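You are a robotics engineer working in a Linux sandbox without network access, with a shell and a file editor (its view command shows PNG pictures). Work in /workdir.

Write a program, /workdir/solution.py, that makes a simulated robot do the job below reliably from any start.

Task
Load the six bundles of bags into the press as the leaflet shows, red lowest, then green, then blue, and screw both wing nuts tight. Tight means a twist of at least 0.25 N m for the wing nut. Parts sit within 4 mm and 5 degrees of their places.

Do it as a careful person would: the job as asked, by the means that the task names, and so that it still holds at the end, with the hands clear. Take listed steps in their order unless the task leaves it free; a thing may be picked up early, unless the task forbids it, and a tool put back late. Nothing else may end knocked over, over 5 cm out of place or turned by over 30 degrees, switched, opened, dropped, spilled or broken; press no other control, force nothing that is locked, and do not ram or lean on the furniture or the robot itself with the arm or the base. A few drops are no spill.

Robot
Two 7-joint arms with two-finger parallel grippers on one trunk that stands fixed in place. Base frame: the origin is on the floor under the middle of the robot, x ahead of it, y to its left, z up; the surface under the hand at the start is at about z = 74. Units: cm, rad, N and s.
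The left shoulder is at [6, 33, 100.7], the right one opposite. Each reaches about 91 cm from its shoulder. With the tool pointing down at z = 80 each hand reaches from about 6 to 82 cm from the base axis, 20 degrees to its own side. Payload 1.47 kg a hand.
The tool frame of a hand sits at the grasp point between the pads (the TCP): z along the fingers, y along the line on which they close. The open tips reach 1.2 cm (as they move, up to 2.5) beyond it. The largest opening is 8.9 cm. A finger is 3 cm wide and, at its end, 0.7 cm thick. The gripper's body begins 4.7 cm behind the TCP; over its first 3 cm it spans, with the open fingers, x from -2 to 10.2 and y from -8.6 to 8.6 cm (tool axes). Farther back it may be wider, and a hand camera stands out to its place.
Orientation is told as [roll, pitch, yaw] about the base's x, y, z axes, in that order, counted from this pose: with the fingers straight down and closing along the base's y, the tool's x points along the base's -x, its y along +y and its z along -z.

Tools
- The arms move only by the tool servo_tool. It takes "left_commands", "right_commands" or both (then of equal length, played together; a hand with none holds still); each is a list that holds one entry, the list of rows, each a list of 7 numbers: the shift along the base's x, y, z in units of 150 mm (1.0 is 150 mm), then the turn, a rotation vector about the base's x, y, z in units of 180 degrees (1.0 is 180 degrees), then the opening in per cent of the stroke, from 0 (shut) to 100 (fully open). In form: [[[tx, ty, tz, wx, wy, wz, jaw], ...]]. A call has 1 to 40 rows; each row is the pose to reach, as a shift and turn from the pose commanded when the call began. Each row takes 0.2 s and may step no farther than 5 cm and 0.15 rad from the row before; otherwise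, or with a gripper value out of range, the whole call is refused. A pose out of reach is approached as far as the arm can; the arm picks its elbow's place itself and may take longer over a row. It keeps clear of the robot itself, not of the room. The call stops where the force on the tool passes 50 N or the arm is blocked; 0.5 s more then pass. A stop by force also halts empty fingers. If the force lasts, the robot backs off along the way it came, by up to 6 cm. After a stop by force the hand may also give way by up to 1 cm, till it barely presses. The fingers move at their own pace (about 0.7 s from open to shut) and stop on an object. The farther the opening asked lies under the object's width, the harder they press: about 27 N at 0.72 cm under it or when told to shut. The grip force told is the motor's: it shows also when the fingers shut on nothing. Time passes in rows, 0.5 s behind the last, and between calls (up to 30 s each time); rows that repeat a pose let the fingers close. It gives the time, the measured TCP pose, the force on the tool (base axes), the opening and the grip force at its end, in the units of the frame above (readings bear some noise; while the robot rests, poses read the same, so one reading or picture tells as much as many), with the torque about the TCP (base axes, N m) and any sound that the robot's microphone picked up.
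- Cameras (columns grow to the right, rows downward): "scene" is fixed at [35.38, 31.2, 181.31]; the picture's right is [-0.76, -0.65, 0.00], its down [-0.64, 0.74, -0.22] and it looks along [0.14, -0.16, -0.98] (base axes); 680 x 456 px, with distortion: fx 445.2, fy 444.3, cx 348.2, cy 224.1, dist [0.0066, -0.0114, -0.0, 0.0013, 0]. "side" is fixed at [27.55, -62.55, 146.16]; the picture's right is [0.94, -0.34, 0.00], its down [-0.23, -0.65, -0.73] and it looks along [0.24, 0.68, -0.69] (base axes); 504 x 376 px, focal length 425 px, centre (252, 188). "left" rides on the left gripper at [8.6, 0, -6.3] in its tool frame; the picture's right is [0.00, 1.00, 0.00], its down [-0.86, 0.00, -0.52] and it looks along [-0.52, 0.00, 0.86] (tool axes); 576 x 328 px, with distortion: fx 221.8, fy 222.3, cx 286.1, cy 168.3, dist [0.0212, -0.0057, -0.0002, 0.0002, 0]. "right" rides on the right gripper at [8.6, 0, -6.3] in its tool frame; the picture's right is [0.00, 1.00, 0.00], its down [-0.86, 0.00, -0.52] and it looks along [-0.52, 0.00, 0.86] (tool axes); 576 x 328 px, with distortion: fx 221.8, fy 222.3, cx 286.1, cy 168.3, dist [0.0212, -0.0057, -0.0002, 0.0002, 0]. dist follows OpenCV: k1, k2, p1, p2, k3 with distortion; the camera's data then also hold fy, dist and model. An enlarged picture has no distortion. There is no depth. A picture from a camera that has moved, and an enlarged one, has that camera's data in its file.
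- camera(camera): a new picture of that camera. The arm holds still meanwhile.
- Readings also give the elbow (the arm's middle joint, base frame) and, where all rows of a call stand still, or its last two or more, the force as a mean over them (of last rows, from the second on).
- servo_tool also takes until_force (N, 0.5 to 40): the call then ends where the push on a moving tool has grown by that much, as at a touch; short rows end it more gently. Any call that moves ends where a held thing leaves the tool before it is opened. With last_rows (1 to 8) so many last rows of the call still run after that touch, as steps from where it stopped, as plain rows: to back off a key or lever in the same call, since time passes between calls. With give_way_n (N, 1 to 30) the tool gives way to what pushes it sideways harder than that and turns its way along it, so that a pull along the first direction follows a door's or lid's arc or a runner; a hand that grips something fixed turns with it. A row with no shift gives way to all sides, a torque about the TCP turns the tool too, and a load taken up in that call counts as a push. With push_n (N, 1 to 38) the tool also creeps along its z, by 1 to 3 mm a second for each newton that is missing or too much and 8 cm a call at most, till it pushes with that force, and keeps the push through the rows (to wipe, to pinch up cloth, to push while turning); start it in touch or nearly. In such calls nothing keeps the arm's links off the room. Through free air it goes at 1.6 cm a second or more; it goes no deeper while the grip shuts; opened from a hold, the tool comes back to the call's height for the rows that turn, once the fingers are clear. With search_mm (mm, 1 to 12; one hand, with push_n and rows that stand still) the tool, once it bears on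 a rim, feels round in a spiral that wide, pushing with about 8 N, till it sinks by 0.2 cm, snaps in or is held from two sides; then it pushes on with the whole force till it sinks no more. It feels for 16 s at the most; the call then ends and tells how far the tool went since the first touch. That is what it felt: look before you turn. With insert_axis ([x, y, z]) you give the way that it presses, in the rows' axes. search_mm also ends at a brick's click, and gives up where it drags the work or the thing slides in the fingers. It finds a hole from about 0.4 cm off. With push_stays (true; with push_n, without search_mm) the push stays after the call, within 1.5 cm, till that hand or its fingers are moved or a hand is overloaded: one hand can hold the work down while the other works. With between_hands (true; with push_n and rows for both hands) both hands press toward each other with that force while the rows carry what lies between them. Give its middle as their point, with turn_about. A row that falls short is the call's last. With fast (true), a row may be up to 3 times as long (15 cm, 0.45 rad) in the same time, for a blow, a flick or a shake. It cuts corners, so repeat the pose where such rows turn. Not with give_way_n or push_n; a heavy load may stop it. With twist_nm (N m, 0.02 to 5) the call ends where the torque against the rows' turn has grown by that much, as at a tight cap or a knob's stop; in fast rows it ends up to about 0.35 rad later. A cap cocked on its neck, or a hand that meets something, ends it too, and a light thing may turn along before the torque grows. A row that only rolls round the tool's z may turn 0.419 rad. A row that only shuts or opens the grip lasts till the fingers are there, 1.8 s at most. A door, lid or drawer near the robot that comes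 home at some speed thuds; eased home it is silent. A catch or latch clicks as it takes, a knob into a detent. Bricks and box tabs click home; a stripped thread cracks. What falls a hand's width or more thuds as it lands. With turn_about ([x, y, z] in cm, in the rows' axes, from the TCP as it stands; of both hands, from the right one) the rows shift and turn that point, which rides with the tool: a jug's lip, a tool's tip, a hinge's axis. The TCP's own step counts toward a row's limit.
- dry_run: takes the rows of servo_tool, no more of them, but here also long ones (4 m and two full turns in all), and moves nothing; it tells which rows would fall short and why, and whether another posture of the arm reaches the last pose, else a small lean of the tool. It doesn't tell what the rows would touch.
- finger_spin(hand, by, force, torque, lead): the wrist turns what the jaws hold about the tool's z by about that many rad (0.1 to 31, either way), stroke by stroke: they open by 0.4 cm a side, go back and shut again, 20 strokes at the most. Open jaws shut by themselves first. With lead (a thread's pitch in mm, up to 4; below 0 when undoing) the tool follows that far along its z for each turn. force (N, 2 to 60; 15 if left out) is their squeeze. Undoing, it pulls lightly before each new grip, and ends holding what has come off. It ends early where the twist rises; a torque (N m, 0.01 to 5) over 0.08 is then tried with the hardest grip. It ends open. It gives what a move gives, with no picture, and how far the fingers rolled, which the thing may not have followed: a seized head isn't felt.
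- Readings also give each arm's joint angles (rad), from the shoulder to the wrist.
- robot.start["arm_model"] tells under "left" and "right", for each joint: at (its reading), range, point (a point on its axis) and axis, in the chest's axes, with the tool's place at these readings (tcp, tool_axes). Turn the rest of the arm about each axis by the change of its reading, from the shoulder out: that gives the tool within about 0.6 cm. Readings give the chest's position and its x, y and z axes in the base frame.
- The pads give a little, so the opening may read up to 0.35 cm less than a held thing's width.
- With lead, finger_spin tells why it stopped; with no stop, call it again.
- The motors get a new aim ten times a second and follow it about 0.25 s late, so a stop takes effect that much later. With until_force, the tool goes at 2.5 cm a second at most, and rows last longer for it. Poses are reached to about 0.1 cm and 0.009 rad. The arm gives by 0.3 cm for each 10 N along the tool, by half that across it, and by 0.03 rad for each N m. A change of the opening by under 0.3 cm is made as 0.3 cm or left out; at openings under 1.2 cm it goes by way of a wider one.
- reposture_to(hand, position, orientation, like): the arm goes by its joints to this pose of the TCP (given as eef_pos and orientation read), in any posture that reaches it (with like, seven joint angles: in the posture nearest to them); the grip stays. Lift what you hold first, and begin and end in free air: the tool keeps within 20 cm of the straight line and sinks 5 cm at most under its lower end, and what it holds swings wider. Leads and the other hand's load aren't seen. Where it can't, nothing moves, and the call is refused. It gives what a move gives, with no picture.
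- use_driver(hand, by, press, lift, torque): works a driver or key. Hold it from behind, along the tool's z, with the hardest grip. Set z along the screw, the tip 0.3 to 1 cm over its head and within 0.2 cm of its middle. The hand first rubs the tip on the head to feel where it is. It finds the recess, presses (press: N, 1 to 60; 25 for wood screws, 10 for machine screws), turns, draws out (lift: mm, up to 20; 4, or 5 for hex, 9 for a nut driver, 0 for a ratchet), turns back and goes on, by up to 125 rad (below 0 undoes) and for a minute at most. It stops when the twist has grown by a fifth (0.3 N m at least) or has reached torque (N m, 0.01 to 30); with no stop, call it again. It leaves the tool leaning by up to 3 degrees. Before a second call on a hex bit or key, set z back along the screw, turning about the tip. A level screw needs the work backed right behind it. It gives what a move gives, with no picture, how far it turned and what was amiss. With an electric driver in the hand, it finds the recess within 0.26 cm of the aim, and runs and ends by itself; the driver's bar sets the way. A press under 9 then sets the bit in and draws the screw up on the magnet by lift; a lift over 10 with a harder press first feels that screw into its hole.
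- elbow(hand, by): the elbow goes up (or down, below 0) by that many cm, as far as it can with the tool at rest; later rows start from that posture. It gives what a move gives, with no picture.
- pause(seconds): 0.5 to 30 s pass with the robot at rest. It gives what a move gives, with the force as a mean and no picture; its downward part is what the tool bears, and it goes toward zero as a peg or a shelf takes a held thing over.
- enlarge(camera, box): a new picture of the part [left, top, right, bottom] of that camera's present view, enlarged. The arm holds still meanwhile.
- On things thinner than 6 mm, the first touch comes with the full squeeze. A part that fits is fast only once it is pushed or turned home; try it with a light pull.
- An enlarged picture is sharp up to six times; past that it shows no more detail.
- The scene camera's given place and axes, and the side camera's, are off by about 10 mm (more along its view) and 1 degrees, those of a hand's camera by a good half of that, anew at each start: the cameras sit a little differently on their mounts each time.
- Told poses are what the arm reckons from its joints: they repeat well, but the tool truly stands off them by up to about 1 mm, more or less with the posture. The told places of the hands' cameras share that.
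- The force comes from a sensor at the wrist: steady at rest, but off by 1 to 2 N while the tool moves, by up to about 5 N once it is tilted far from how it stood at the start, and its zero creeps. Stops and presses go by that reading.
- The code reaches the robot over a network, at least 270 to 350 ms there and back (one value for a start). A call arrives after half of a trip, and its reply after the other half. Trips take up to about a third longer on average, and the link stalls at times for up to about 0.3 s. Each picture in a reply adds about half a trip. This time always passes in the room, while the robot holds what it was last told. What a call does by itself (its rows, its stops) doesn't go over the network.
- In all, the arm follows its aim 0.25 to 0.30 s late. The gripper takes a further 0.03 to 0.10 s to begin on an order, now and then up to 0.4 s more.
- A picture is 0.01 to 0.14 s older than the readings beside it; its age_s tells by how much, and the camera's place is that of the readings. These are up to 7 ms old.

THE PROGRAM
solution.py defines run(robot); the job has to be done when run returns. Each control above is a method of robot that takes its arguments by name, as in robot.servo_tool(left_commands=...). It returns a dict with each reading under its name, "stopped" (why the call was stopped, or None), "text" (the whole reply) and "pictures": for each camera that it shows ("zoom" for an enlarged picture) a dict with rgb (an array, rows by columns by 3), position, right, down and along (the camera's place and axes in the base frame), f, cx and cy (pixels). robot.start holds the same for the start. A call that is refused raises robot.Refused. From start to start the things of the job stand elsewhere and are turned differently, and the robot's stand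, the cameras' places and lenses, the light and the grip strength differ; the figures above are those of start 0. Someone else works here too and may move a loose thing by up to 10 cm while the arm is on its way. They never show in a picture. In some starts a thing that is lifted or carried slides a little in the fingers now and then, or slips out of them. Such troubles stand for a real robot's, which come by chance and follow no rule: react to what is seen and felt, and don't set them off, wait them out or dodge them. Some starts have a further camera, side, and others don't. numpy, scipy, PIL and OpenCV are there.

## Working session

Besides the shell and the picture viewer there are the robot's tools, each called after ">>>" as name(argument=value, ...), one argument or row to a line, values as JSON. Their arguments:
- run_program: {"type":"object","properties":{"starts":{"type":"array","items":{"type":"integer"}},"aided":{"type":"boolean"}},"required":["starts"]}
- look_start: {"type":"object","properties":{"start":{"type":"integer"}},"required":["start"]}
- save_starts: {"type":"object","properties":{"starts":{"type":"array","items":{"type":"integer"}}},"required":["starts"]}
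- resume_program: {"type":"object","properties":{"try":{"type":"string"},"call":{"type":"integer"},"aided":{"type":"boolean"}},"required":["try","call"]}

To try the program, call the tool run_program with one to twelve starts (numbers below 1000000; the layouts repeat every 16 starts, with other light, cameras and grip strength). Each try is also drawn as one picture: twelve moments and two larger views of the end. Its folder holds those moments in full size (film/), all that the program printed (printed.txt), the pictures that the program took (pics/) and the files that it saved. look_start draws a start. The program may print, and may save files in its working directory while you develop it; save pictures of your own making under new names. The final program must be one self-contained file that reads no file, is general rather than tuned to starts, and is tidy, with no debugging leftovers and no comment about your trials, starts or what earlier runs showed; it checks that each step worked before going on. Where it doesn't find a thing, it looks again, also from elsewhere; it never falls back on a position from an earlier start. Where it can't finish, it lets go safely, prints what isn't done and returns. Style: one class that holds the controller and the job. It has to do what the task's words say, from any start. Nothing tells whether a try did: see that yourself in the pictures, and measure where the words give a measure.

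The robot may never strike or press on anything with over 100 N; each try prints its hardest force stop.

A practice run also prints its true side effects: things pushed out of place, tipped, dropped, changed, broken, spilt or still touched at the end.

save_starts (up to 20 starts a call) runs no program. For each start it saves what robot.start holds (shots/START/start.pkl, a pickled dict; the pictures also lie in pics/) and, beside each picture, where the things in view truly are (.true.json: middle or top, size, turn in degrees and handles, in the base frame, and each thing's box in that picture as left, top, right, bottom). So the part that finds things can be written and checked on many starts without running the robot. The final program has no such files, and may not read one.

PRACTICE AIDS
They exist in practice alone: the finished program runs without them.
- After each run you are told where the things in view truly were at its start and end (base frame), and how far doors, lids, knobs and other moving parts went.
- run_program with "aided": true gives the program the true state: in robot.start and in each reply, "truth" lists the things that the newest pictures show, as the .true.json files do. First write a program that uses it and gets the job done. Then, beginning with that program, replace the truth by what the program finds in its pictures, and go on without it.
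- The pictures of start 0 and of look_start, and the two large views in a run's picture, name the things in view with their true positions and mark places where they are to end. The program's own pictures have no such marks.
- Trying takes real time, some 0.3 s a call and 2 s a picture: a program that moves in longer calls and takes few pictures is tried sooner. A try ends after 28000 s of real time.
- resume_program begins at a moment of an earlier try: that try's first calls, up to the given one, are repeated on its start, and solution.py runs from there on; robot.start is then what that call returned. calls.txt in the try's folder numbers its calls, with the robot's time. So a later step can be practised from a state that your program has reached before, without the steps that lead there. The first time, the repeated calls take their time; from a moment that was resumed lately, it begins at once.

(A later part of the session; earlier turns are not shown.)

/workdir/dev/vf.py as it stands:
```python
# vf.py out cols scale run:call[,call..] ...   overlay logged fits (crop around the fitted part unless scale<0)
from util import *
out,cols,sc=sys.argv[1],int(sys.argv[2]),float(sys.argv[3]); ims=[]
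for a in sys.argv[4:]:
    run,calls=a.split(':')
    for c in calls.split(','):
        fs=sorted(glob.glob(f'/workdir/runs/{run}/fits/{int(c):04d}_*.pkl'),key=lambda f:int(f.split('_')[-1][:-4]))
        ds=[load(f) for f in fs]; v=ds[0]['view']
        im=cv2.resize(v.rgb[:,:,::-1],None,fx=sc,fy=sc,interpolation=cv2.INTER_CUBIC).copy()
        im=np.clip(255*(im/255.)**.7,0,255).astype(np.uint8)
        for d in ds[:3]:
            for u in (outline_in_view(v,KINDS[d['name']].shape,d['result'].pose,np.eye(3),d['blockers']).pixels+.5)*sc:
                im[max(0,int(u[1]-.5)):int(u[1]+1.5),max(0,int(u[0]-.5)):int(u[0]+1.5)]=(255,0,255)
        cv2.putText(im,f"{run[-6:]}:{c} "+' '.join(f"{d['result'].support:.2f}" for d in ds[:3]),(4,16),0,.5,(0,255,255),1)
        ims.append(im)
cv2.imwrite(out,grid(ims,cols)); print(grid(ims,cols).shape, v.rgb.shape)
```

```bash
cd /workdir; W=200 dev/lg 018_start1 38 100 | sed 's/ vs truth.*//; s/, twist_nm: 0.15//' | grep -v "^## twist\|^[0-9]* enlarge" | cut -c1-175 | head -110
```

```text
38 t=113.5 r p=[ 72.92 -37.2 84.94] F=[ 0.4 0.3 -0.4] T=[-0.03 0.05 0. ] gap=6.09 g=0.1
39 {until_force: 2.5} t=117.8 r p=[ 72.83 -37.2 76.85] F=[ 0.4 0. -0.2] T=[0.01 0.05 0.01] gap=6.09 g=0.1
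## fit nut sup 0.93 n 256 moved [ 0.03 0.01 -0.03] [-0. -0.1 0.2]
41 t=119.8 r p=[ 72.92 -37.21 76.89] F=[ 0.7 -0.1 -0.6] T=[0.02 0.04 0.01] gap=4.92 g=25.6
42 t=122.1 r p=[ 72.83 -37.25 79.92] F=[ 0.2 0. -0.8] T=[0.01 0.02 0. ] gap=4.92 g=25.7
43 t=124.1 r p=[ 72.87 -37.19 84.93] F=[ 0.4 0. -0.9] T=[0.02 0.04 0.01] gap=4.92 g=25.7
44 t=126.6 r p=[ 73.05 -37.05 103.99] F=[ 0.3 -0.1 -0.9] T=[0.04 0.02 0. ] gap=4.92 g=25.1
## REFUSED reposture_to it found no way there; nothing moved {hand: right, position: [63.14, 11.62, 104.0], orientation: [0.0, 1.22, -2.45], like: [0.62, 0.45, 0.02, 1.93, -0.
45 {until_force: 8} t=130.9 r p=[ 75.79 -31.71 102.45] F=[ 0.6 -0.3 -0.8] T=[0.05 0.07 0.01] gap=4.92 g=25.9
46 {until_force: 8} t=134.7 r p=[ 77.46 -24.61 101.53] F=[ 0.5 -0.1 -0.8] T=[0.01 0.05 0.01] gap=4.92 g=25.8
47 {until_force: 8} t=139.1 r p=[ 77.37 -16.33 101.21] F=[ 0.7 0.3 -0.8] T=[ 0. 0.05 -0.02] gap=4.92 g=26.1
48 {until_force: 8} t=143.8 r p=[ 75.24 -6.99 101.62] F=[ 0.6 0.2 -1. ] T=[0.02 0.01 0.01] gap=4.92 g=25.7
49 {until_force: 8} t=149.8 r p=[ 70.45 2.79 102.61] F=[ 0.5 0.3 -0.9] T=[ 0.03 -0.03 0. ] gap=4.92 g=26.1
50 {until_force: 8} t=156.1 r p=[ 63.21 11.54 103.95] F=[ 0.4 0.2 -1. ] T=[ 0.06 -0.05 0.01] gap=4.92 g=24.8
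51 camera {camera: right}
## fit nut sup 0.94 n 254 moved [ 0.04 -0.07 -0.03] [ 0.2 -0.5 0.4]
## fit bed sup 0.91 n 340 moved [-0.13 0.15 -0.09] [0.2 0.3 0.3]
52 t=158.6 r p=[63.05 11.77 95.84] F=[ 0.4 0.2 -0.8] T=[ 0.04 -0.01 0.02] gap=4.92 g=25.2
## fit nut sup 0.90 n 252 moved [ 0.01 0.01 -0. ] [-0.3 0.4 0. ]
## fit bed sup 0.91 n 245 moved [-0.09 0.06 -0.01] [0.3 0.4 0.4]
## grip [-0.39 0.05 2.22] [-83.3 84.2 -58.8] goal [63.03 11.68 93.15] [-123.8 -43.7 -86.2]
54 t=161.0 r p=[62.92 11.71 93.94] F=[ 0.4 0.3 -0.8] T=[ 0.03 -0.03 0. ] gap=4.92 g=25.8
## dump 54 over rod
55 {until_force: 2.5} t=165.8 r p=[63.1 11.67 92.36] F=[ 0.7 0.3 -1. ] T=[ 0.05 -0.03 0.03] gap=4.92 g=25.8
## nut height -0.7857146209400583
56 pause {seconds: 0.5} t=167.2 r p=[63.1 11.66 92.36] F=[ 0.5 0.4 -1. ] T=[ 0.06 -0.03 0.02] gap=4.92 g=25.9
## fit nut sup 0.89 n 254 moved [-0. 0. -0.] [-0.8 -0.1 -0. ]
## nut seen 0.89 [ 8.79 0.03 17.23] [ 0.5 0.4 40.3]
58 t=169.3 r p=[63.11 11.65 92.37] F=[ 0.5 0.1 -0.5] T=[ 0.07 -0.02 0.03] gap=5.79 g=0.1
## fit nut sup 0.93 n 256 moved [-0.02 0.03 -0.18] [-0.2 -0.2 0.1]
## nut seen 0.93 [ 8.83 0.05 17.05] [ 0.2 -0.1 40.4]
60 t=172.2 r p=[63.1 11.67 95.36] F=[ 0.5 0.2 -0.5] T=[ 0.04 -0.01 0.01] gap=5.79 g=0.0
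## fit nut sup 0.91 n 248 moved [-0.07 0.03 -0.13] [0.7 0.4 0.4]
## nut seen 0.91 [ 8.84 0.11 17.11] [ 0.4 -1.2 40.8]
62 t=174.8 r p=[ 63.14 11.59 103.95] F=[ 0.6 0.1 -0.8] T=[ 0.08 -0.06 0.05] gap=5.79 g=0.0
## dump 62 nut on rod
63 reposture_to {hand: right} t=177.8 r p=[ 61.53 -25.45 109.09] F=[ 0.5 0.4 -0.8] T=[-0.04 0. -0.03] gap=5.79 g=0.2
64 reposture_to {hand: right} t=180.1 r p=[ 29.96 -37.98 109.98] F=[ 0.3 0.1 -0.5] T=[0.01 0.04 0. ] gap=5.79 g=0.1
65 t=181.7 l p=[ 30.01 33. 109.97] F=[-0.4 0.3 -0.2] T=[-0.05 -0.05 0.01] gap=5.79 g=0.0
66 reposture_to {hand: left} t=184.9 l p=[ 64.7 12.82 104. ] F=[-0.5 0.6 -0.5] T=[-0.09 -0.05 0.01] gap=5.79 g=0.2
67 t=186.6 l p=[64.58 12.93 98.81] F=[-0.4 0.3 -0.1] T=[-0.05 -0.05 0.01] gap=5.79 g=0.1
## fit nut sup 0.93 n 249 moved [-0.02 -0.02 -0.86] [-0.7 -0.6 0.2]
## nut seen 0.93 [ 8.76 0. 17.13] [-0.4 0.9 40.5]
69 t=189.6 l p=[64.59 12.95 98.78] F=[-0.6 0.3 -0.4] T=[-0.05 -0.07 0.01] gap=5.79 g=0.0
## fit nut sup 0.94 n 194 moved [-0.13 0.01 -0.21] [ 0.1 -0.5 -0.5]
## nut seen 0.94 [ 8.77 0.13 16.91] [-0.5 0.1 40. ]
71 {until_force: 2.5} t=193.2 l p=[64.57 12.79 93.7 ] F=[-0.3 0.2 -0.1] T=[-0.03 -0.04 0.01] gap=5.79 g=0.1
## dump 71 around nut
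## fit nut sup 0.92 n 189 moved [-0. -0. -0.] [-1.1 -0.3 0.3]
## nut seen 0.92 [ 8.75 0.12 16.91] [ 0.1 1.1 40.3]
73 t=195.2 l p=[64.57 12.82 93.73] F=[-0.5 0.2 0.1] T=[-0.04 -0.06 0.01] gap=5.79 g=0.1
74 t=197.3 l p=[64.58 12.83 93.73] F=[ 0.3 0.3 -0.1] T=[-0.02 -0.02 0.01] gap=1.89 g=24.5
75 {push_n: 2.5} t=200.2 l p=[64.47 12.84 93.7 ] F=[-2.7 0.1 2.9] T=[ 0. -0.02 0.05] gap=1.89 g=24.5
## stroke 0 z -0.03
76 {push_n: 2.5} t=203.0 l p=[64.49 12.93 93.65] F=[-3.1 2.2 2. ] T=[-0.02 -0.01 0.05] gap=1.89 g=24.6
## stroke 0 z -0.08
77 {push_n: 2.5} t=205.9 l p=[64.6 12.89 93.59] F=[0.6 2.2 2.6] T=[ 0.03 -0.08 0.02] gap=1.89 g=24.5
## stroke 0 z -0.14
78 t=207.6 l p=[64.54 12.84 93.41] F=[-0.5 0.6 -0.1] T=[-0.1 -0.08 0.01] gap=5.79 g=0.1
## fit nut sup 0.83 n 184 moved [-0.01 0.01 0.04] [ 0.6 -0.1 0.6]
## nut seen 0.83 [ 8.82 0.08 16.81] [ -0.7 -0.4 109.9]
80 t=210.8 l p=[64.57 12.85 93.43] F=[-0.4 0.4 -0.3] T=[-0.06 -0.05 0.01] gap=5.79 g=0.0
81 t=212.3 l p=[64.61 12.91 93.67] F=[-0.4 0.4 -0.3] T=[-0.07 -0.05 0.01] gap=5.79 g=0.1
82 t=213.9 l p=[64.61 12.89 93.66] F=[-0.2 0.1 -0.2] T=[-0.06 -0.05 0.01] gap=1.89 g=25.3
83 {push_n: 2.5} t=216.0 l p=[64.58 12.85 93.61] F=[-1.3 0.1 2.8] T=[-0.09 0.05 0.04] gap=1.89 g=25.6
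## stroke 1 z -0.12
84 {push_n: 2.5} t=218.1 l p=[64.54 12.82 93.59] F=[-2.6 -0.1 2.6] T=[-0.06 0.07 0.04] gap=1.89 g=25.5
## stroke 1 z -0.14
85 {push_n: 2.5} t=220.2 l p=[64.5 12.83 93.58] F=[-2.7 -0.7 2. ] T=[-0.06 0. 0.04] gap=1.89 g=25.0
## stroke 1 z -0.15
86 t=221.8 l p=[64.57 12.92 93.5 ] F=[-0.1 0.6 -0.1] T=[-0.09 0. 0.01] gap=5.79 g=0.2
## fit nut sup 0.88 n 185 moved [ 0.04 -0. 0.09] [0.2 0.1 0.3]
## nut seen 0.88 [ 8.8 0.13 16.82] [ 0.4 -0.2 -35.7]
88 t=225.1 l p=[64.54 12.92 93.48] F=[-0.5 0.6 -0.3] T=[-0.09 -0.06 0.01] gap=5.79 g=0.1
89 t=226.6 l p=[64.56 12.76 93.57] F=[-0.4 0.2 -0.3] T=[-0.04 -0.04 0.01] gap=5.79 g=0.0
90 t=228.2 l p=[64.49 12.81 93.57] F=[-2.9 1.5 0.3] T=[-0.03 -0.02 0.01] gap=1.89 g=26.7
91 {push_n: 2.5} t=230.9 l p=[64.48 12.89 93.53] F=[-4.1 2. 2. ] T=[-0.09 0.03 0.05] gap=1.89 g=26.7
## stroke 2 z -0.2
92 {push_n: 2.5} t=233.2 l p=[64.49 12.97 93.5 ] F=[-2.3 2.9 2.9] T=[-0.02 0.1 0.04] gap=1.89 g=26.6
## stroke 2 z -0.23
93 {push_n: 2.5} t=235.5 l p=[64.59 12.92 93.46] F=[-3.9 3.1 3.1] T=[-0.07 0.04 0.03] gap=1.89 g=26.4
## stroke 2 z -0.27
94 t=237.6 l p=[64.58 12.93 93.47] F=[-0.1 0.4 -0.2] T=[-0.07 -0.01 0. ] gap=5.79 g=0.0
## fit nut sup 0.85 n 226 moved [-0.09 0.01 0.02] [0.3 0.3 0.7]
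## nut seen 0.85 [ 8.76 0.14 16.72] [ -0.4 -0.5 146.8]
96 t=240.9 l p=[64.57 12.79 93.3 ] F=[ 0.2 0.9 -0.1] T=[-0.12 0.03 0.01] gap=5.79 g=0.1
97 t=242.3 l p=[64.57 12.93 93.55] F=[-0.3 0.4 -0.1] T=[-0.07 -0.03 0.01] gap=5.79 g=0.1
98 t=243.9 l p=[64.57 12.93 93.54] F=[-0.2 0.4 -0.1] T=[-0.08 -0.02 0.01] gap=1.89 g=25.0
99 {push_n: 2.5} t=248.6 l p=[64.52 12.83 93.42] F=[-3. 0. 2.5] T=[-0.06 -0.01 0.05] gap=1.89 g=24.7
## stroke 3 z -0.31
100 t=250.3 l p=[64.6 12.93 93.36] F=[-0.4 0.5 -0.3] T=[-0.09 -0.05 0.01] gap=5.79 g=0.0
```

```bash
cd /workdir; W=170 dev/lg 018_start4 34 50 | head -32; cd dev; python vf.py /tmp/a.png 2 1.4 018_start4:$(ls ../runs/018_start4/fits | cut -c1-4 | uniq | sed -n '2,3p' | tr '\n' ',' | sed 's/,$//') 018_start1:$(ls ../runs/018_start1/fits | cut -c1-4 | uniq | sed -n '3,6p' | tr '\n' ',' | sed 's/,$//')
```

```text
34 t=113.2 r p=[ 62.31 -27.6 84.5 ] F=[ 0. -0.3 0.2] T=[ 0.04 -0.01 0. ] gap=6.08 g=0.1
35 enlarge {camera: right, box: [146, 74, 434, 238]}
## fit nut sup 0.94 n 250 moved [ 0.03 -0.08 0.01] [-0. -0. 1.] vs truth [ 0.01 -0.06 0.05] yaw -38.0/-38.0
36 t=115.2 r p=[ 62.36 -27.78 84.54] F=[0. 0. 0.1] T=[ 0.01 -0.01 -0.01] gap=6.08 g=0.2
37 {until_force: 2.5} t=119.3 r p=[ 62.39 -27.69 76.61] F=[ 0. -0.3 0. ] T=[ 0.05 -0.01 0. ] gap=6.08 g=0.1
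38 enlarge {camera: right, box: [149, 144, 437, 308]}
## fit nut sup 0.92 n 250 moved [0.01 0.03 0.07] [ 0. -0. 0.2] vs truth [ 0.02 -0.02 0.12] yaw -37.8/-38.0
39 t=121.6 r p=[ 62.38 -27.69 76.58] F=[-0.1 -0.5 0. ] T=[ 0.05 -0.01 0.01] gap=4.9 g=25.8
40 t=123.9 r p=[ 62.42 -27.63 79.61] F=[-0.3 -0.1 -0.5] T=[ 0.01 -0.05 0. ] gap=4.9 g=25.9
41 t=126.1 r p=[ 62.4 -27.68 84.5 ] F=[ 0.1 -0.5 -0.4] T=[0.07 0.02 0. ] gap=4.9 g=26.2
42 t=128.5 r p=[ 62.32 -27.63 104.02] F=[-0.4 -0.5 -0.4] T=[ 0.07 -0.06 0. ] gap=4.9 g=25.5
43 reposture_to {hand: right} t=131.8 r p=[73.33 -4.27 99.54] F=[-0.5 0.5 -0.3] T=[ 0.02 -0.01 -0.07] gap=4.9 g=25.2
44 reposture_to {hand: right} t=135.0 r p=[ 60.39 10.97 104.03] F=[0.3 0.9 0.1] T=[ 0.1 0.09 -0.08] gap=4.9 g=25.5
45 camera {camera: right}
## fit nut sup 0.96 n 250 moved [ 0.03 0.04 -0.05] [ 0.2 0.1 -0.1] vs truth [ 0.02 0.02 -0.03] yaw 125.2/126.0
## fit bed sup 0.00 n 0 moved [0. 0. 0.] [0. 0. 0.] vs truth [-0.1 -0.02 0.05] yaw 85.4/-95.0
## MISHAP the press is not where it was
46 pause {seconds: 1.0} t=137.5 r p=[ 60.44 10.93 104.02] F=[0.2 0.8 0.1] T=[ 0.1 0.09 -0.08] gap=4.9 g=26.4
## plan 0.003840625071265173 [60.38 10.9 93.96] [-106.7 -34.5 -107. ]
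47 reposture_to {hand: right} t=140.2 r p=[62.53 9.77 97.02] F=[-0.3 0.7 0.1] T=[ 0.08 0.08 -0.1 ] gap=4.9 g=25.6
48 reposture_to {hand: right} t=141.8 r p=[ 60.99 13.07 100.49] F=[0.1 0.5 0.1] T=[ 0.09 0.08 -0.05] gap=4.9 g=25.3
49 reposture_to {hand: right} t=144.0 r p=[ 60.35 10.87 104.03] F=[-0.1 0.6 0.1] T=[ 0.09 0.09 -0.07] gap=4.9 g=25.7
50 camera {camera: right}
## fit nut sup 0.95 n 250 moved [ 0.01 0.01 -0.01] [-0. -0.2 -0.1] vs truth [-0.01 -0.06 -0.04] yaw 125.4/126.0
## fit bed sup 0.00 n 0 moved [0. 0. 0.] [0. 0. 0.] vs truth [-0.1 -0.02 0.05] yaw 85.4/-95.0
## MISHAP the press is not where it was
(1377, 1612, 3) (326, 576, 3)
```

View /tmp/a.png

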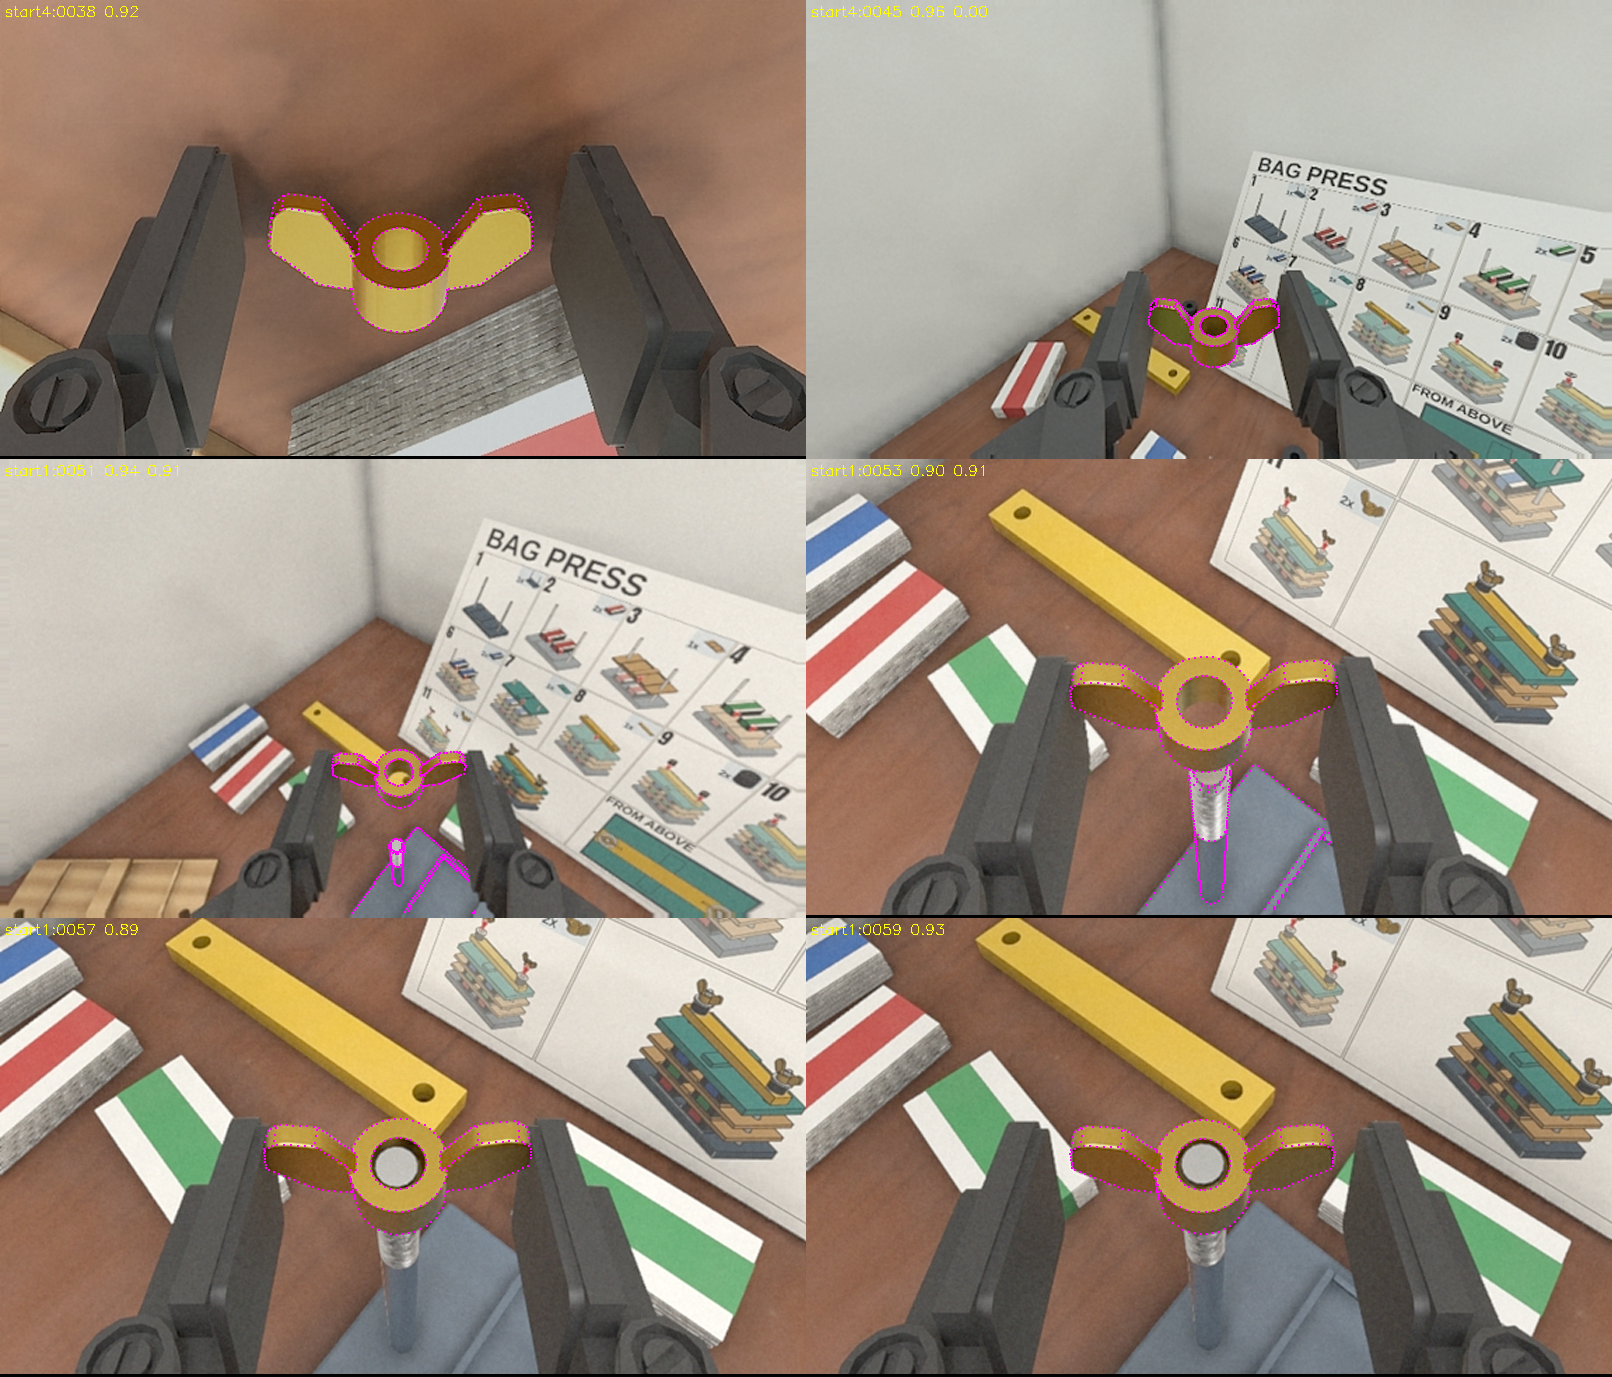

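```bash
cd /workdir
W=200 dev/lg 018_start1 101 213 | grep "height\|TOUCH\|MISHAP\|REFUSED\|fit buffer\|fit washer\|twist_nm" | sed 's/yaw.*//' | cut -c1-150; echo; W=170 dev/lg 018_start2 30 88 | grep "MISHAP\|REFUSED\|STOP\|plan\|fit nut sup 0\.[789]\|fit bed" | cut -c1-130 | head -40
```

```text
105 {push_n: 2.5, twist_nm: 0.15} t=259.6 l p=[64.55 12.94 93.34] F=[3.1 3.3 1.6] T=[-0.06 0.02 0.04] gap=1.89 g=26.6
111 {push_n: 2.5, twist_nm: 0.15} t=272.1 l p=[64.47 12.78 93.27] F=[-4. 0.2 1.7] T=[-0.12 -0.01 0.04] gap=1.89 g=25.2
## fit washer sup 0.99 n 99 moved [ 0.1 -0.1 0.01] [-0. 0. -0.] vs truth [ 0.08 -0.03 0.05] 
## fit washer sup 0.98 n 96 moved [ 0.05 -0.04 0.03] [-0. 0. 0.] vs truth [ 0.14 -0.08 0.08] 
## fit washer sup 0.87 n 90 moved [-0.06 -0.07 -0.14] [-0.7 1.3 -0. ] vs truth [ 0.04 -0.07 -0.12] 
## fit washer sup 0.93 n 89 moved [0.04 0.02 0.08] [ 0.4 -0.6 -0. ] vs truth [ 0.06 -0.04 -0.01] 
## height -0.04
## fit buffer sup 0.98 n 125 moved [-0.08 -0.21 -0.03] [-0. -0.1 0. ] vs truth [-0.06 -0.12 -0.03] 
## fit buffer sup 0.98 n 124 moved [ 0.04 0.04 -0.01] [-0. -0. 0.] vs truth [-0.01 -0.08 -0.04] 
## fit buffer sup 0.95 n 95 moved [ 0.07 -0.07 -0.08] [0.1 0.2 0. ] vs truth [ 0.03 -0.04 -0.11] 
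## fit buffer sup 0.88 n 96 moved [-0.05 0.03 -0.09] [ 0.7 0.9 -0. ] vs truth [-0.06 -0.1 -0.23] 
## fit buffer sup 0.92 n 97 moved [ 0. -0. 0.01] [-0. -0.5 0. ] vs truth [-0.04 -0.09 -0.17] 
## height -0.03
## fit washer sup 1.00 n 98 moved [0.2 0.29 0. ] [-0. 0. -0.] vs truth [ 0.05 -0.02 0.05] 
## fit washer sup 0.97 n 97 moved [ 0.02 -0.03 0. ] [0. 0. 0.] vs truth [ 0.06 -0.06 0.06] 
## fit washer sup 0.88 n 90 moved [-0.08 -0.02 -0.14] [-0.6 1. 0. ] vs truth [-0.02 -0.1 -0.12] 
## fit washer sup 0.96 n 89 moved [0.03 0.02 0.05] [ 0.2 -0.3 -0. ] vs truth [ 0.09 -0.09 -0.01] 
## height 0.04
## fit buffer sup 0.96 n 124 moved [ 0.2 0.08 -0.02] [-0. -0. 0.] vs truth [ 0.03 -0.05 -0.02] 
## fit buffer sup 1.00 n 125 moved [0.06 0.01 0.04] [-0. 0. -0.] vs truth [ 0.1 -0.04 0.02] 
## fit buffer sup 0.95 n 111 moved [ 0.02 -0.02 -0.11] [-0.5 -0.3 -0. ] vs truth [ 0.1 -0.12 -0.07] 
## fit buffer sup 0.94 n 112 moved [-0.06 -0.03 -0.12] [-0.3 0.8 -0. ] vs truth [-0.07 -0.05 -0.23] 
## fit buffer sup 0.93 n 109 moved [0.02 0.01 0.05] [ 0.1 -0.3 -0. ] vs truth [ 0.02 -0.12 -0.15] 
## height -0.0

## plan 0.2416281067127974 [63.32 24.4 93.51] [143.4 -10. 100.5]
## fit nut sup 0.92 n 248 moved [-0.1 0.26 0.04] [0. 0. 0.5] vs truth [-0.05 0.15 0.08] yaw -51.1/-51.0
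## MISHAP the nut is not where it was
## fit nut sup 0.91 n 246 moved [-0.16 0.15 -0.01] [-0. 0. 4.] vs truth [-0.07 0.14 0.04] yaw -66.0/-65.0
## plan 0.19877207768278005 [64.28 22.87 93.41] [-40.6 83.2 40.6]
54 t=163.8 r p=[45.22 2.7 77.12] F=[ 0.3 -1.5 3.9] T=[0.01 0.03 0.01] gap=3.6 g=3.8 STOP stopped in row 2 (right hand): the held t
## MISHAP stopped in row 2 (right hand): the held thing left the tool; the commanded pose is now the measured one
## fit nut sup 0.99 n 218 moved [-0.09 0.08 -0. ] [ 0. -0. -1.5] vs truth [0. 0.13 0.05] yaw -61.5/-61.0
## fit nut sup 0.70 n 203 moved [0.15 0.34 0.01] [-0. 0. 7.3] vs truth [31. 26.39 0.32] yaw 17.3/-61.0
## plan 0.19869665837760447 [64.28 22.87 93.41] [-40.6 83.2 40.6]
## MISHAP the nut is not where it was
## fit nut sup 0.88 n 218 moved [-0.05 0.2 -0. ] [ 0. -0. 4.3] vs truth [ 0.04 -0.01 0.05] yaw -65.7/-61.0
## fit nut sup 0.76 n 134 moved [-0.69 0.24 -0.01] [-0. -0. -8.] vs truth [31.4 27.29 0.04] yaw -128.0/-61.0
## plan 0.19869763819096542 [64.28 22.87 93.41] [-40.6 83.2 40.6]
## fit nut sup 0.70 n 236 moved [-0. 0.03 -0.02] [-0. 0.1 3.2] vs truth [0.04 0.02 0.03] yaw -62.5/-61.0
## MISHAP the nut is not where it was
## fit nut sup 0.99 n 218 moved [-0.11 0.06 -0. ] [ 0. -0. -0.4] vs truth [-0.02 0.1 0.05] yaw -60.4/-61.0
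## fit nut sup 0.73 n 135 moved [-0.87 0.15 -0.01] [ -0. -0. -10.6] vs truth [31.22 27.2 0.04] yaw -130.6/-61.0
## fit nut sup 0.81 n 74 moved [ 0.04 -0.41 -0.01] [ 0. 0. 17.1] vs truth [31.63 36.38 0.04] yaw -72.9/-61.0
## fit nut sup 0.71 n 58 moved [-0.63 0.04 -0.01] [-0. 0. -1.5] vs truth [31.71 30.59 0.3 ] yaw 93.5/-61.0
## fit nut sup 0.73 n 192 moved [-0.16 0.22 0. ] [ 0. -0. -8.2] vs truth [30.94 26.27 0.31] yaw 16.8/-61.0
```

```bash
cd /workdir; W=150 dev/lg 018_start2 33 80 | grep -v "reposture\|^##.*vs truth \[ *-\?[0-9][0-9]\." | sed 's/T=\[[^]]*\]//' | head -64; cd dev; python vf.py /tmp/a.png 3 0.9 018_start2:$(grep -B2 "MISHAP" ../runs/018_start2/log.txt | grep enlarge | cut -d' ' -f1 | tr '\n' ',')53,51
```

```text
33 t=106.8 l p=[ 29.95 37.93 110.01] F=[-0.3 0. -0.1]  gap=6.09 g=0.1
35 t=113.5 l p=[51.49 2.28 84.92] F=[-0.1 -0.2 0.1]  gap=6.09 g=0.1
36 enlarge {camera: left, box: [155, 45, 443, 209]}
## fit nut sup 0.92 n 248 moved [-0.1 0.26 0.04] [0. 0. 0.5] vs truth [-0.05 0.15 0.08] yaw -51.1/-51.0
37 t=115.6 l p=[51.45 2.43 84.87] F=[ 0.1 -0.3 -0.3]  gap=6.09 g=0.0
38 {until_force: 2.5} t=120.5 l p=[51.33 2.37 77.03] F=[-0.1 -0.1 -0.2]  gap=6.09 g=0.0
39 enlarge {camera: left, box: [160, 141, 448, 305]}
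## fit nut sup 0.15 n 264 moved [ 0.43 -0.34 0.02] [-0. 0. 6.1] vs truth [ 7.09 -0.28 0.1 ] yaw -45.1/-65.0
## MISHAP the nut is not where it was
40 pause {seconds: 1.0} t=123.0 r p=[ 30.02 -37.92 110. ] F=[-0.2 0. 0.1]  gap=8.87 g=0.0
41 t=125.5 l p=[51.44 2.42 84.91] F=[ 0. -0.2 -0.1]  gap=6.09 g=0.0
42 t=128.0 l p=[ 51.42 2.19 103.95] F=[ 0.1 0.2 -0.1]  gap=6.09 g=0.1
43 t=129.6 l p=[ 51.43 2.19 103.93] F=[-0.3 0. -0.2]  gap=8.87 g=0.1
45 camera {camera: left}
## fit nut sup 0.91 n 246 moved [-0.16 0.15 -0.01] [-0. 0. 4.] vs truth [-0.07 0.14 0.04] yaw -66.0/-65.0
## fit nut sup 0.67 n 270 moved [ 0.6 -0.26 -0. ] [-0. 0. -0.9] vs truth [0.2 0.99 0.31] yaw 139.1/-65.0
## plan 0.19877207768278005 [64.28 22.87 93.41] [-40.6 83.2 40.6]
47 t=148.3 r p=[ 30.02 -37.92 109.99] F=[-0.1 0.2 0.2]  gap=6.09 g=0.1
49 t=153.6 r p=[44.73 2.6 84.54] F=[-0.1 0. 0.3]  gap=6.09 g=0.0
50 enlarge {camera: right, box: [138, 58, 426, 222]}
## fit nut sup 0.66 n 236 moved [ 0.07 -0.07 -0. ] [-0. 0. -0.8] vs truth [0. 0.08 0.04] yaw -66.8/-65.0
51 t=155.7 r p=[44.73 2.6 84.56] F=[-0.2 -0.1 0.3]  gap=6.09 g=0.1
52 {until_force: 2.5} t=160.0 r p=[44.9 2.63 76.52] F=[-0.1 0.1 0.1]  gap=6.09 g=0.2
53 enlarge {camera: right, box: [138, 135, 426, 299]}
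## fit nut sup 0.55 n 234 moved [ 0.05 -0.03 -0.06] [-0. 0.1 0.9] vs truth [ 0.05 0.04 -0.02] yaw -65.9/-65.0
54 t=163.8 r p=[45.22 2.7 77.12] F=[ 0.3 -1.5 3.9]  gap=3.6 g=3.8 STOP stopped in row 2 (right hand): the held thing left the tool; 
## MISHAP stopped in row 2 (right hand): the held thing left the tool; the commanded pose is now the measured one
55 pause {seconds: 1.0} t=165.6 r p=[45.21 2.75 77.11] F=[ 0.3 -1.3 3.9]  gap=3.6 g=4.2
56 t=167.1 r p=[45.12 2.79 76.93] F=[-0.1 0. 0.1]  gap=5.53 g=0.0
57 t=169.6 r p=[45.06 2.75 84.51] F=[ 0.1 -0.2 0.2]  gap=5.53 g=0.1
58 t=172.1 r p=[ 44.71 2.63 103.99] F=[0.1 0.1 0.2]  gap=5.53 g=0.1
61 camera {camera: left}
## fit nut sup 0.99 n 218 moved [-0.09 0.08 -0. ] [ 0. -0. -1.5] vs truth [0. 0.13 0.05] yaw -61.5/-61.0
## fit nut sup 0.58 n 267 moved [0.38 0.66 0. ] [0. 0. 3.4] vs truth [0.98 0.21 0.31] yaw 98.4/-61.0
## plan 0.19869665837760447 [64.28 22.87 93.41] [-40.6 83.2 40.6]
63 t=192.2 r p=[ 29.98 -37.97 110.01] F=[-0.2 -0.3 0. ]  gap=6.12 g=0.1
65 t=199.1 r p=[44.79 3.43 84.57] F=[-0.3 0.4 0.1]  gap=6.12 g=0.1
66 enlarge {camera: right, box: [141, 58, 429, 222]}
## fit nut sup 0.66 n 236 moved [ 0.02 -0.13 -0.01] [-0. 0. -1.] vs truth [0.02 0. 0.04] yaw -62.5/-61.0
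67 t=201.2 r p=[44.82 3.22 84.56] F=[-0.1 0.1 -0.2]  gap=6.12 g=0.0
68 {until_force: 2.5} t=205.5 r p=[44.87 3.21 76.46] F=[ 0. 0. -0.1]  gap=6.12 g=0.1
69 enlarge {camera: right, box: [137, 135, 425, 299]}
## fit nut sup 0.50 n 234 moved [ 0.1 0.01 -0.08] [-0.1 0.1 0.9] vs truth [ 0.12 0.02 -0.04] yaw -61.6/-61.0
## MISHAP the nut is not where it was
70 pause {seconds: 1.0} t=208.0 r p=[44.82 3.21 76.5 ] F=[-0.2 -0.4 0.1]  gap=6.12 g=0.1
71 t=210.5 r p=[44.83 3.2 84.57] F=[ 0.2 -0.4 0. ]  gap=6.12 g=0.0
72 t=213.1 r p=[ 44.75 3.3 104. ] F=[ 0.1 -0.4 0.1]  gap=6.12 g=0.0
75 camera {camera: left}
## fit nut sup 0.88 n 218 moved [-0.05 0.2 -0. ] [ 0. -0. 4.3] vs truth [ 0.04 -0.01 0.05] yaw -65.7/-61.0
## fit nut sup 0.50 n 210 moved [ 0.38 -0.24 0.01] [0. 0. 3.] vs truth [ 6.23 -38.43 0.06] yaw 173.0/-61.0
## fit nut sup 0.65 n 279 moved [ 0.43 0.53 -0. ] [ 0. -0. 1.8] vs truth [1.03 0.08 0.31] yaw 96.8/-61.0
## plan 0.19869763819096542 [64.28 22.87 93.41] [-40.6 83.2 40.6]
78 t=237.5 r p=[44.96 3.04 84.62] F=[-0.2 -0.4 -0.1]  gap=6.12 g=0.0
79 enlarge {camera: right, box: [138, 58, 426, 222]}
## fit nut sup 0.70 n 236 moved [-0. 0.03 -0.02] [-0. 0.1 3.2] vs truth [0.04 0.02 0.03] yaw -62.5/-61.0
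80 t=239.7 r p=[44.81 3.22 84.55] F=[ 0. -0.4 0. ]  gap=6.12 g=0.1Traceback (most recent call last):
  File "/workdir/dev/vf.py", line 8, in <module>
    ds=[load(f) for f in fs]; v=ds[0]['view']
                                ~~^^^
IndexError: list index out of range
```

View /tmp/a.png

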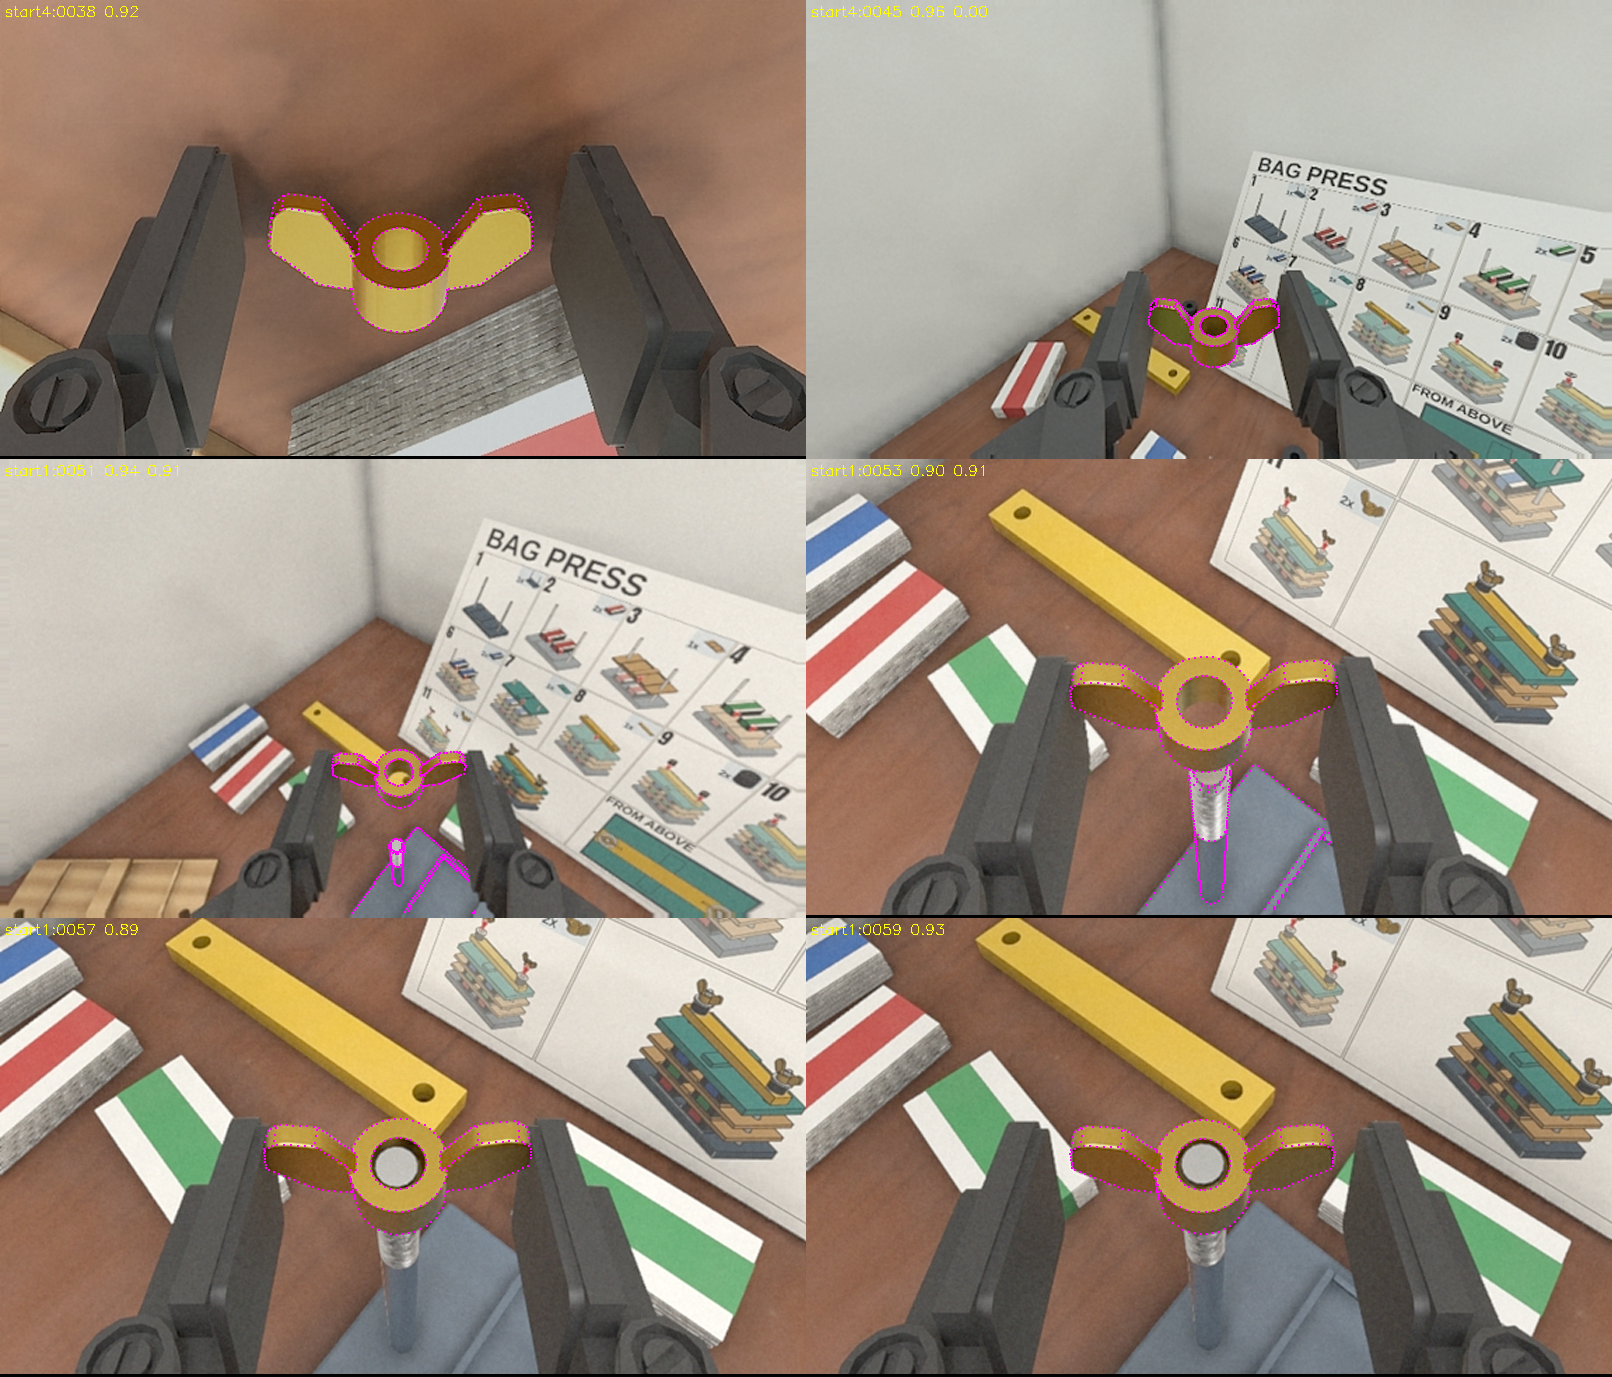

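```bash
cd /workdir/dev; python vf.py /tmp/a.png 2 1.0 018_start2:50,53,69,61; W=260 ./lg 018_start2 54 54 | head -5; grep -A3 "^54 " ../runs/018_start2/log.txt | tail -3
```

```text
(656, 1152, 3) (328, 576, 3)
54 t=163.8 r p=[45.22 2.7 77.12] F=[ 0.3 -1.5 3.9] T=[0.01 0.03 0.01] gap=3.6 g=3.8 STOP stopped in row 2 (right hand): the held thing left the tool; the commanded pose is now the measured one
## MISHAP stopped in row 2 (right hand): the held thing left the tool; the commanded pose is now the measured one
      | right joints allow a turn about the tool's z of: [3.316, -4.014]
      | stopped in row 2 (right hand): the held thing left the tool; the commanded pose is now the measured one
## MISHAP stopped in row 2 (right hand): the held thing left the tool; the commanded pose is now the measured one
```

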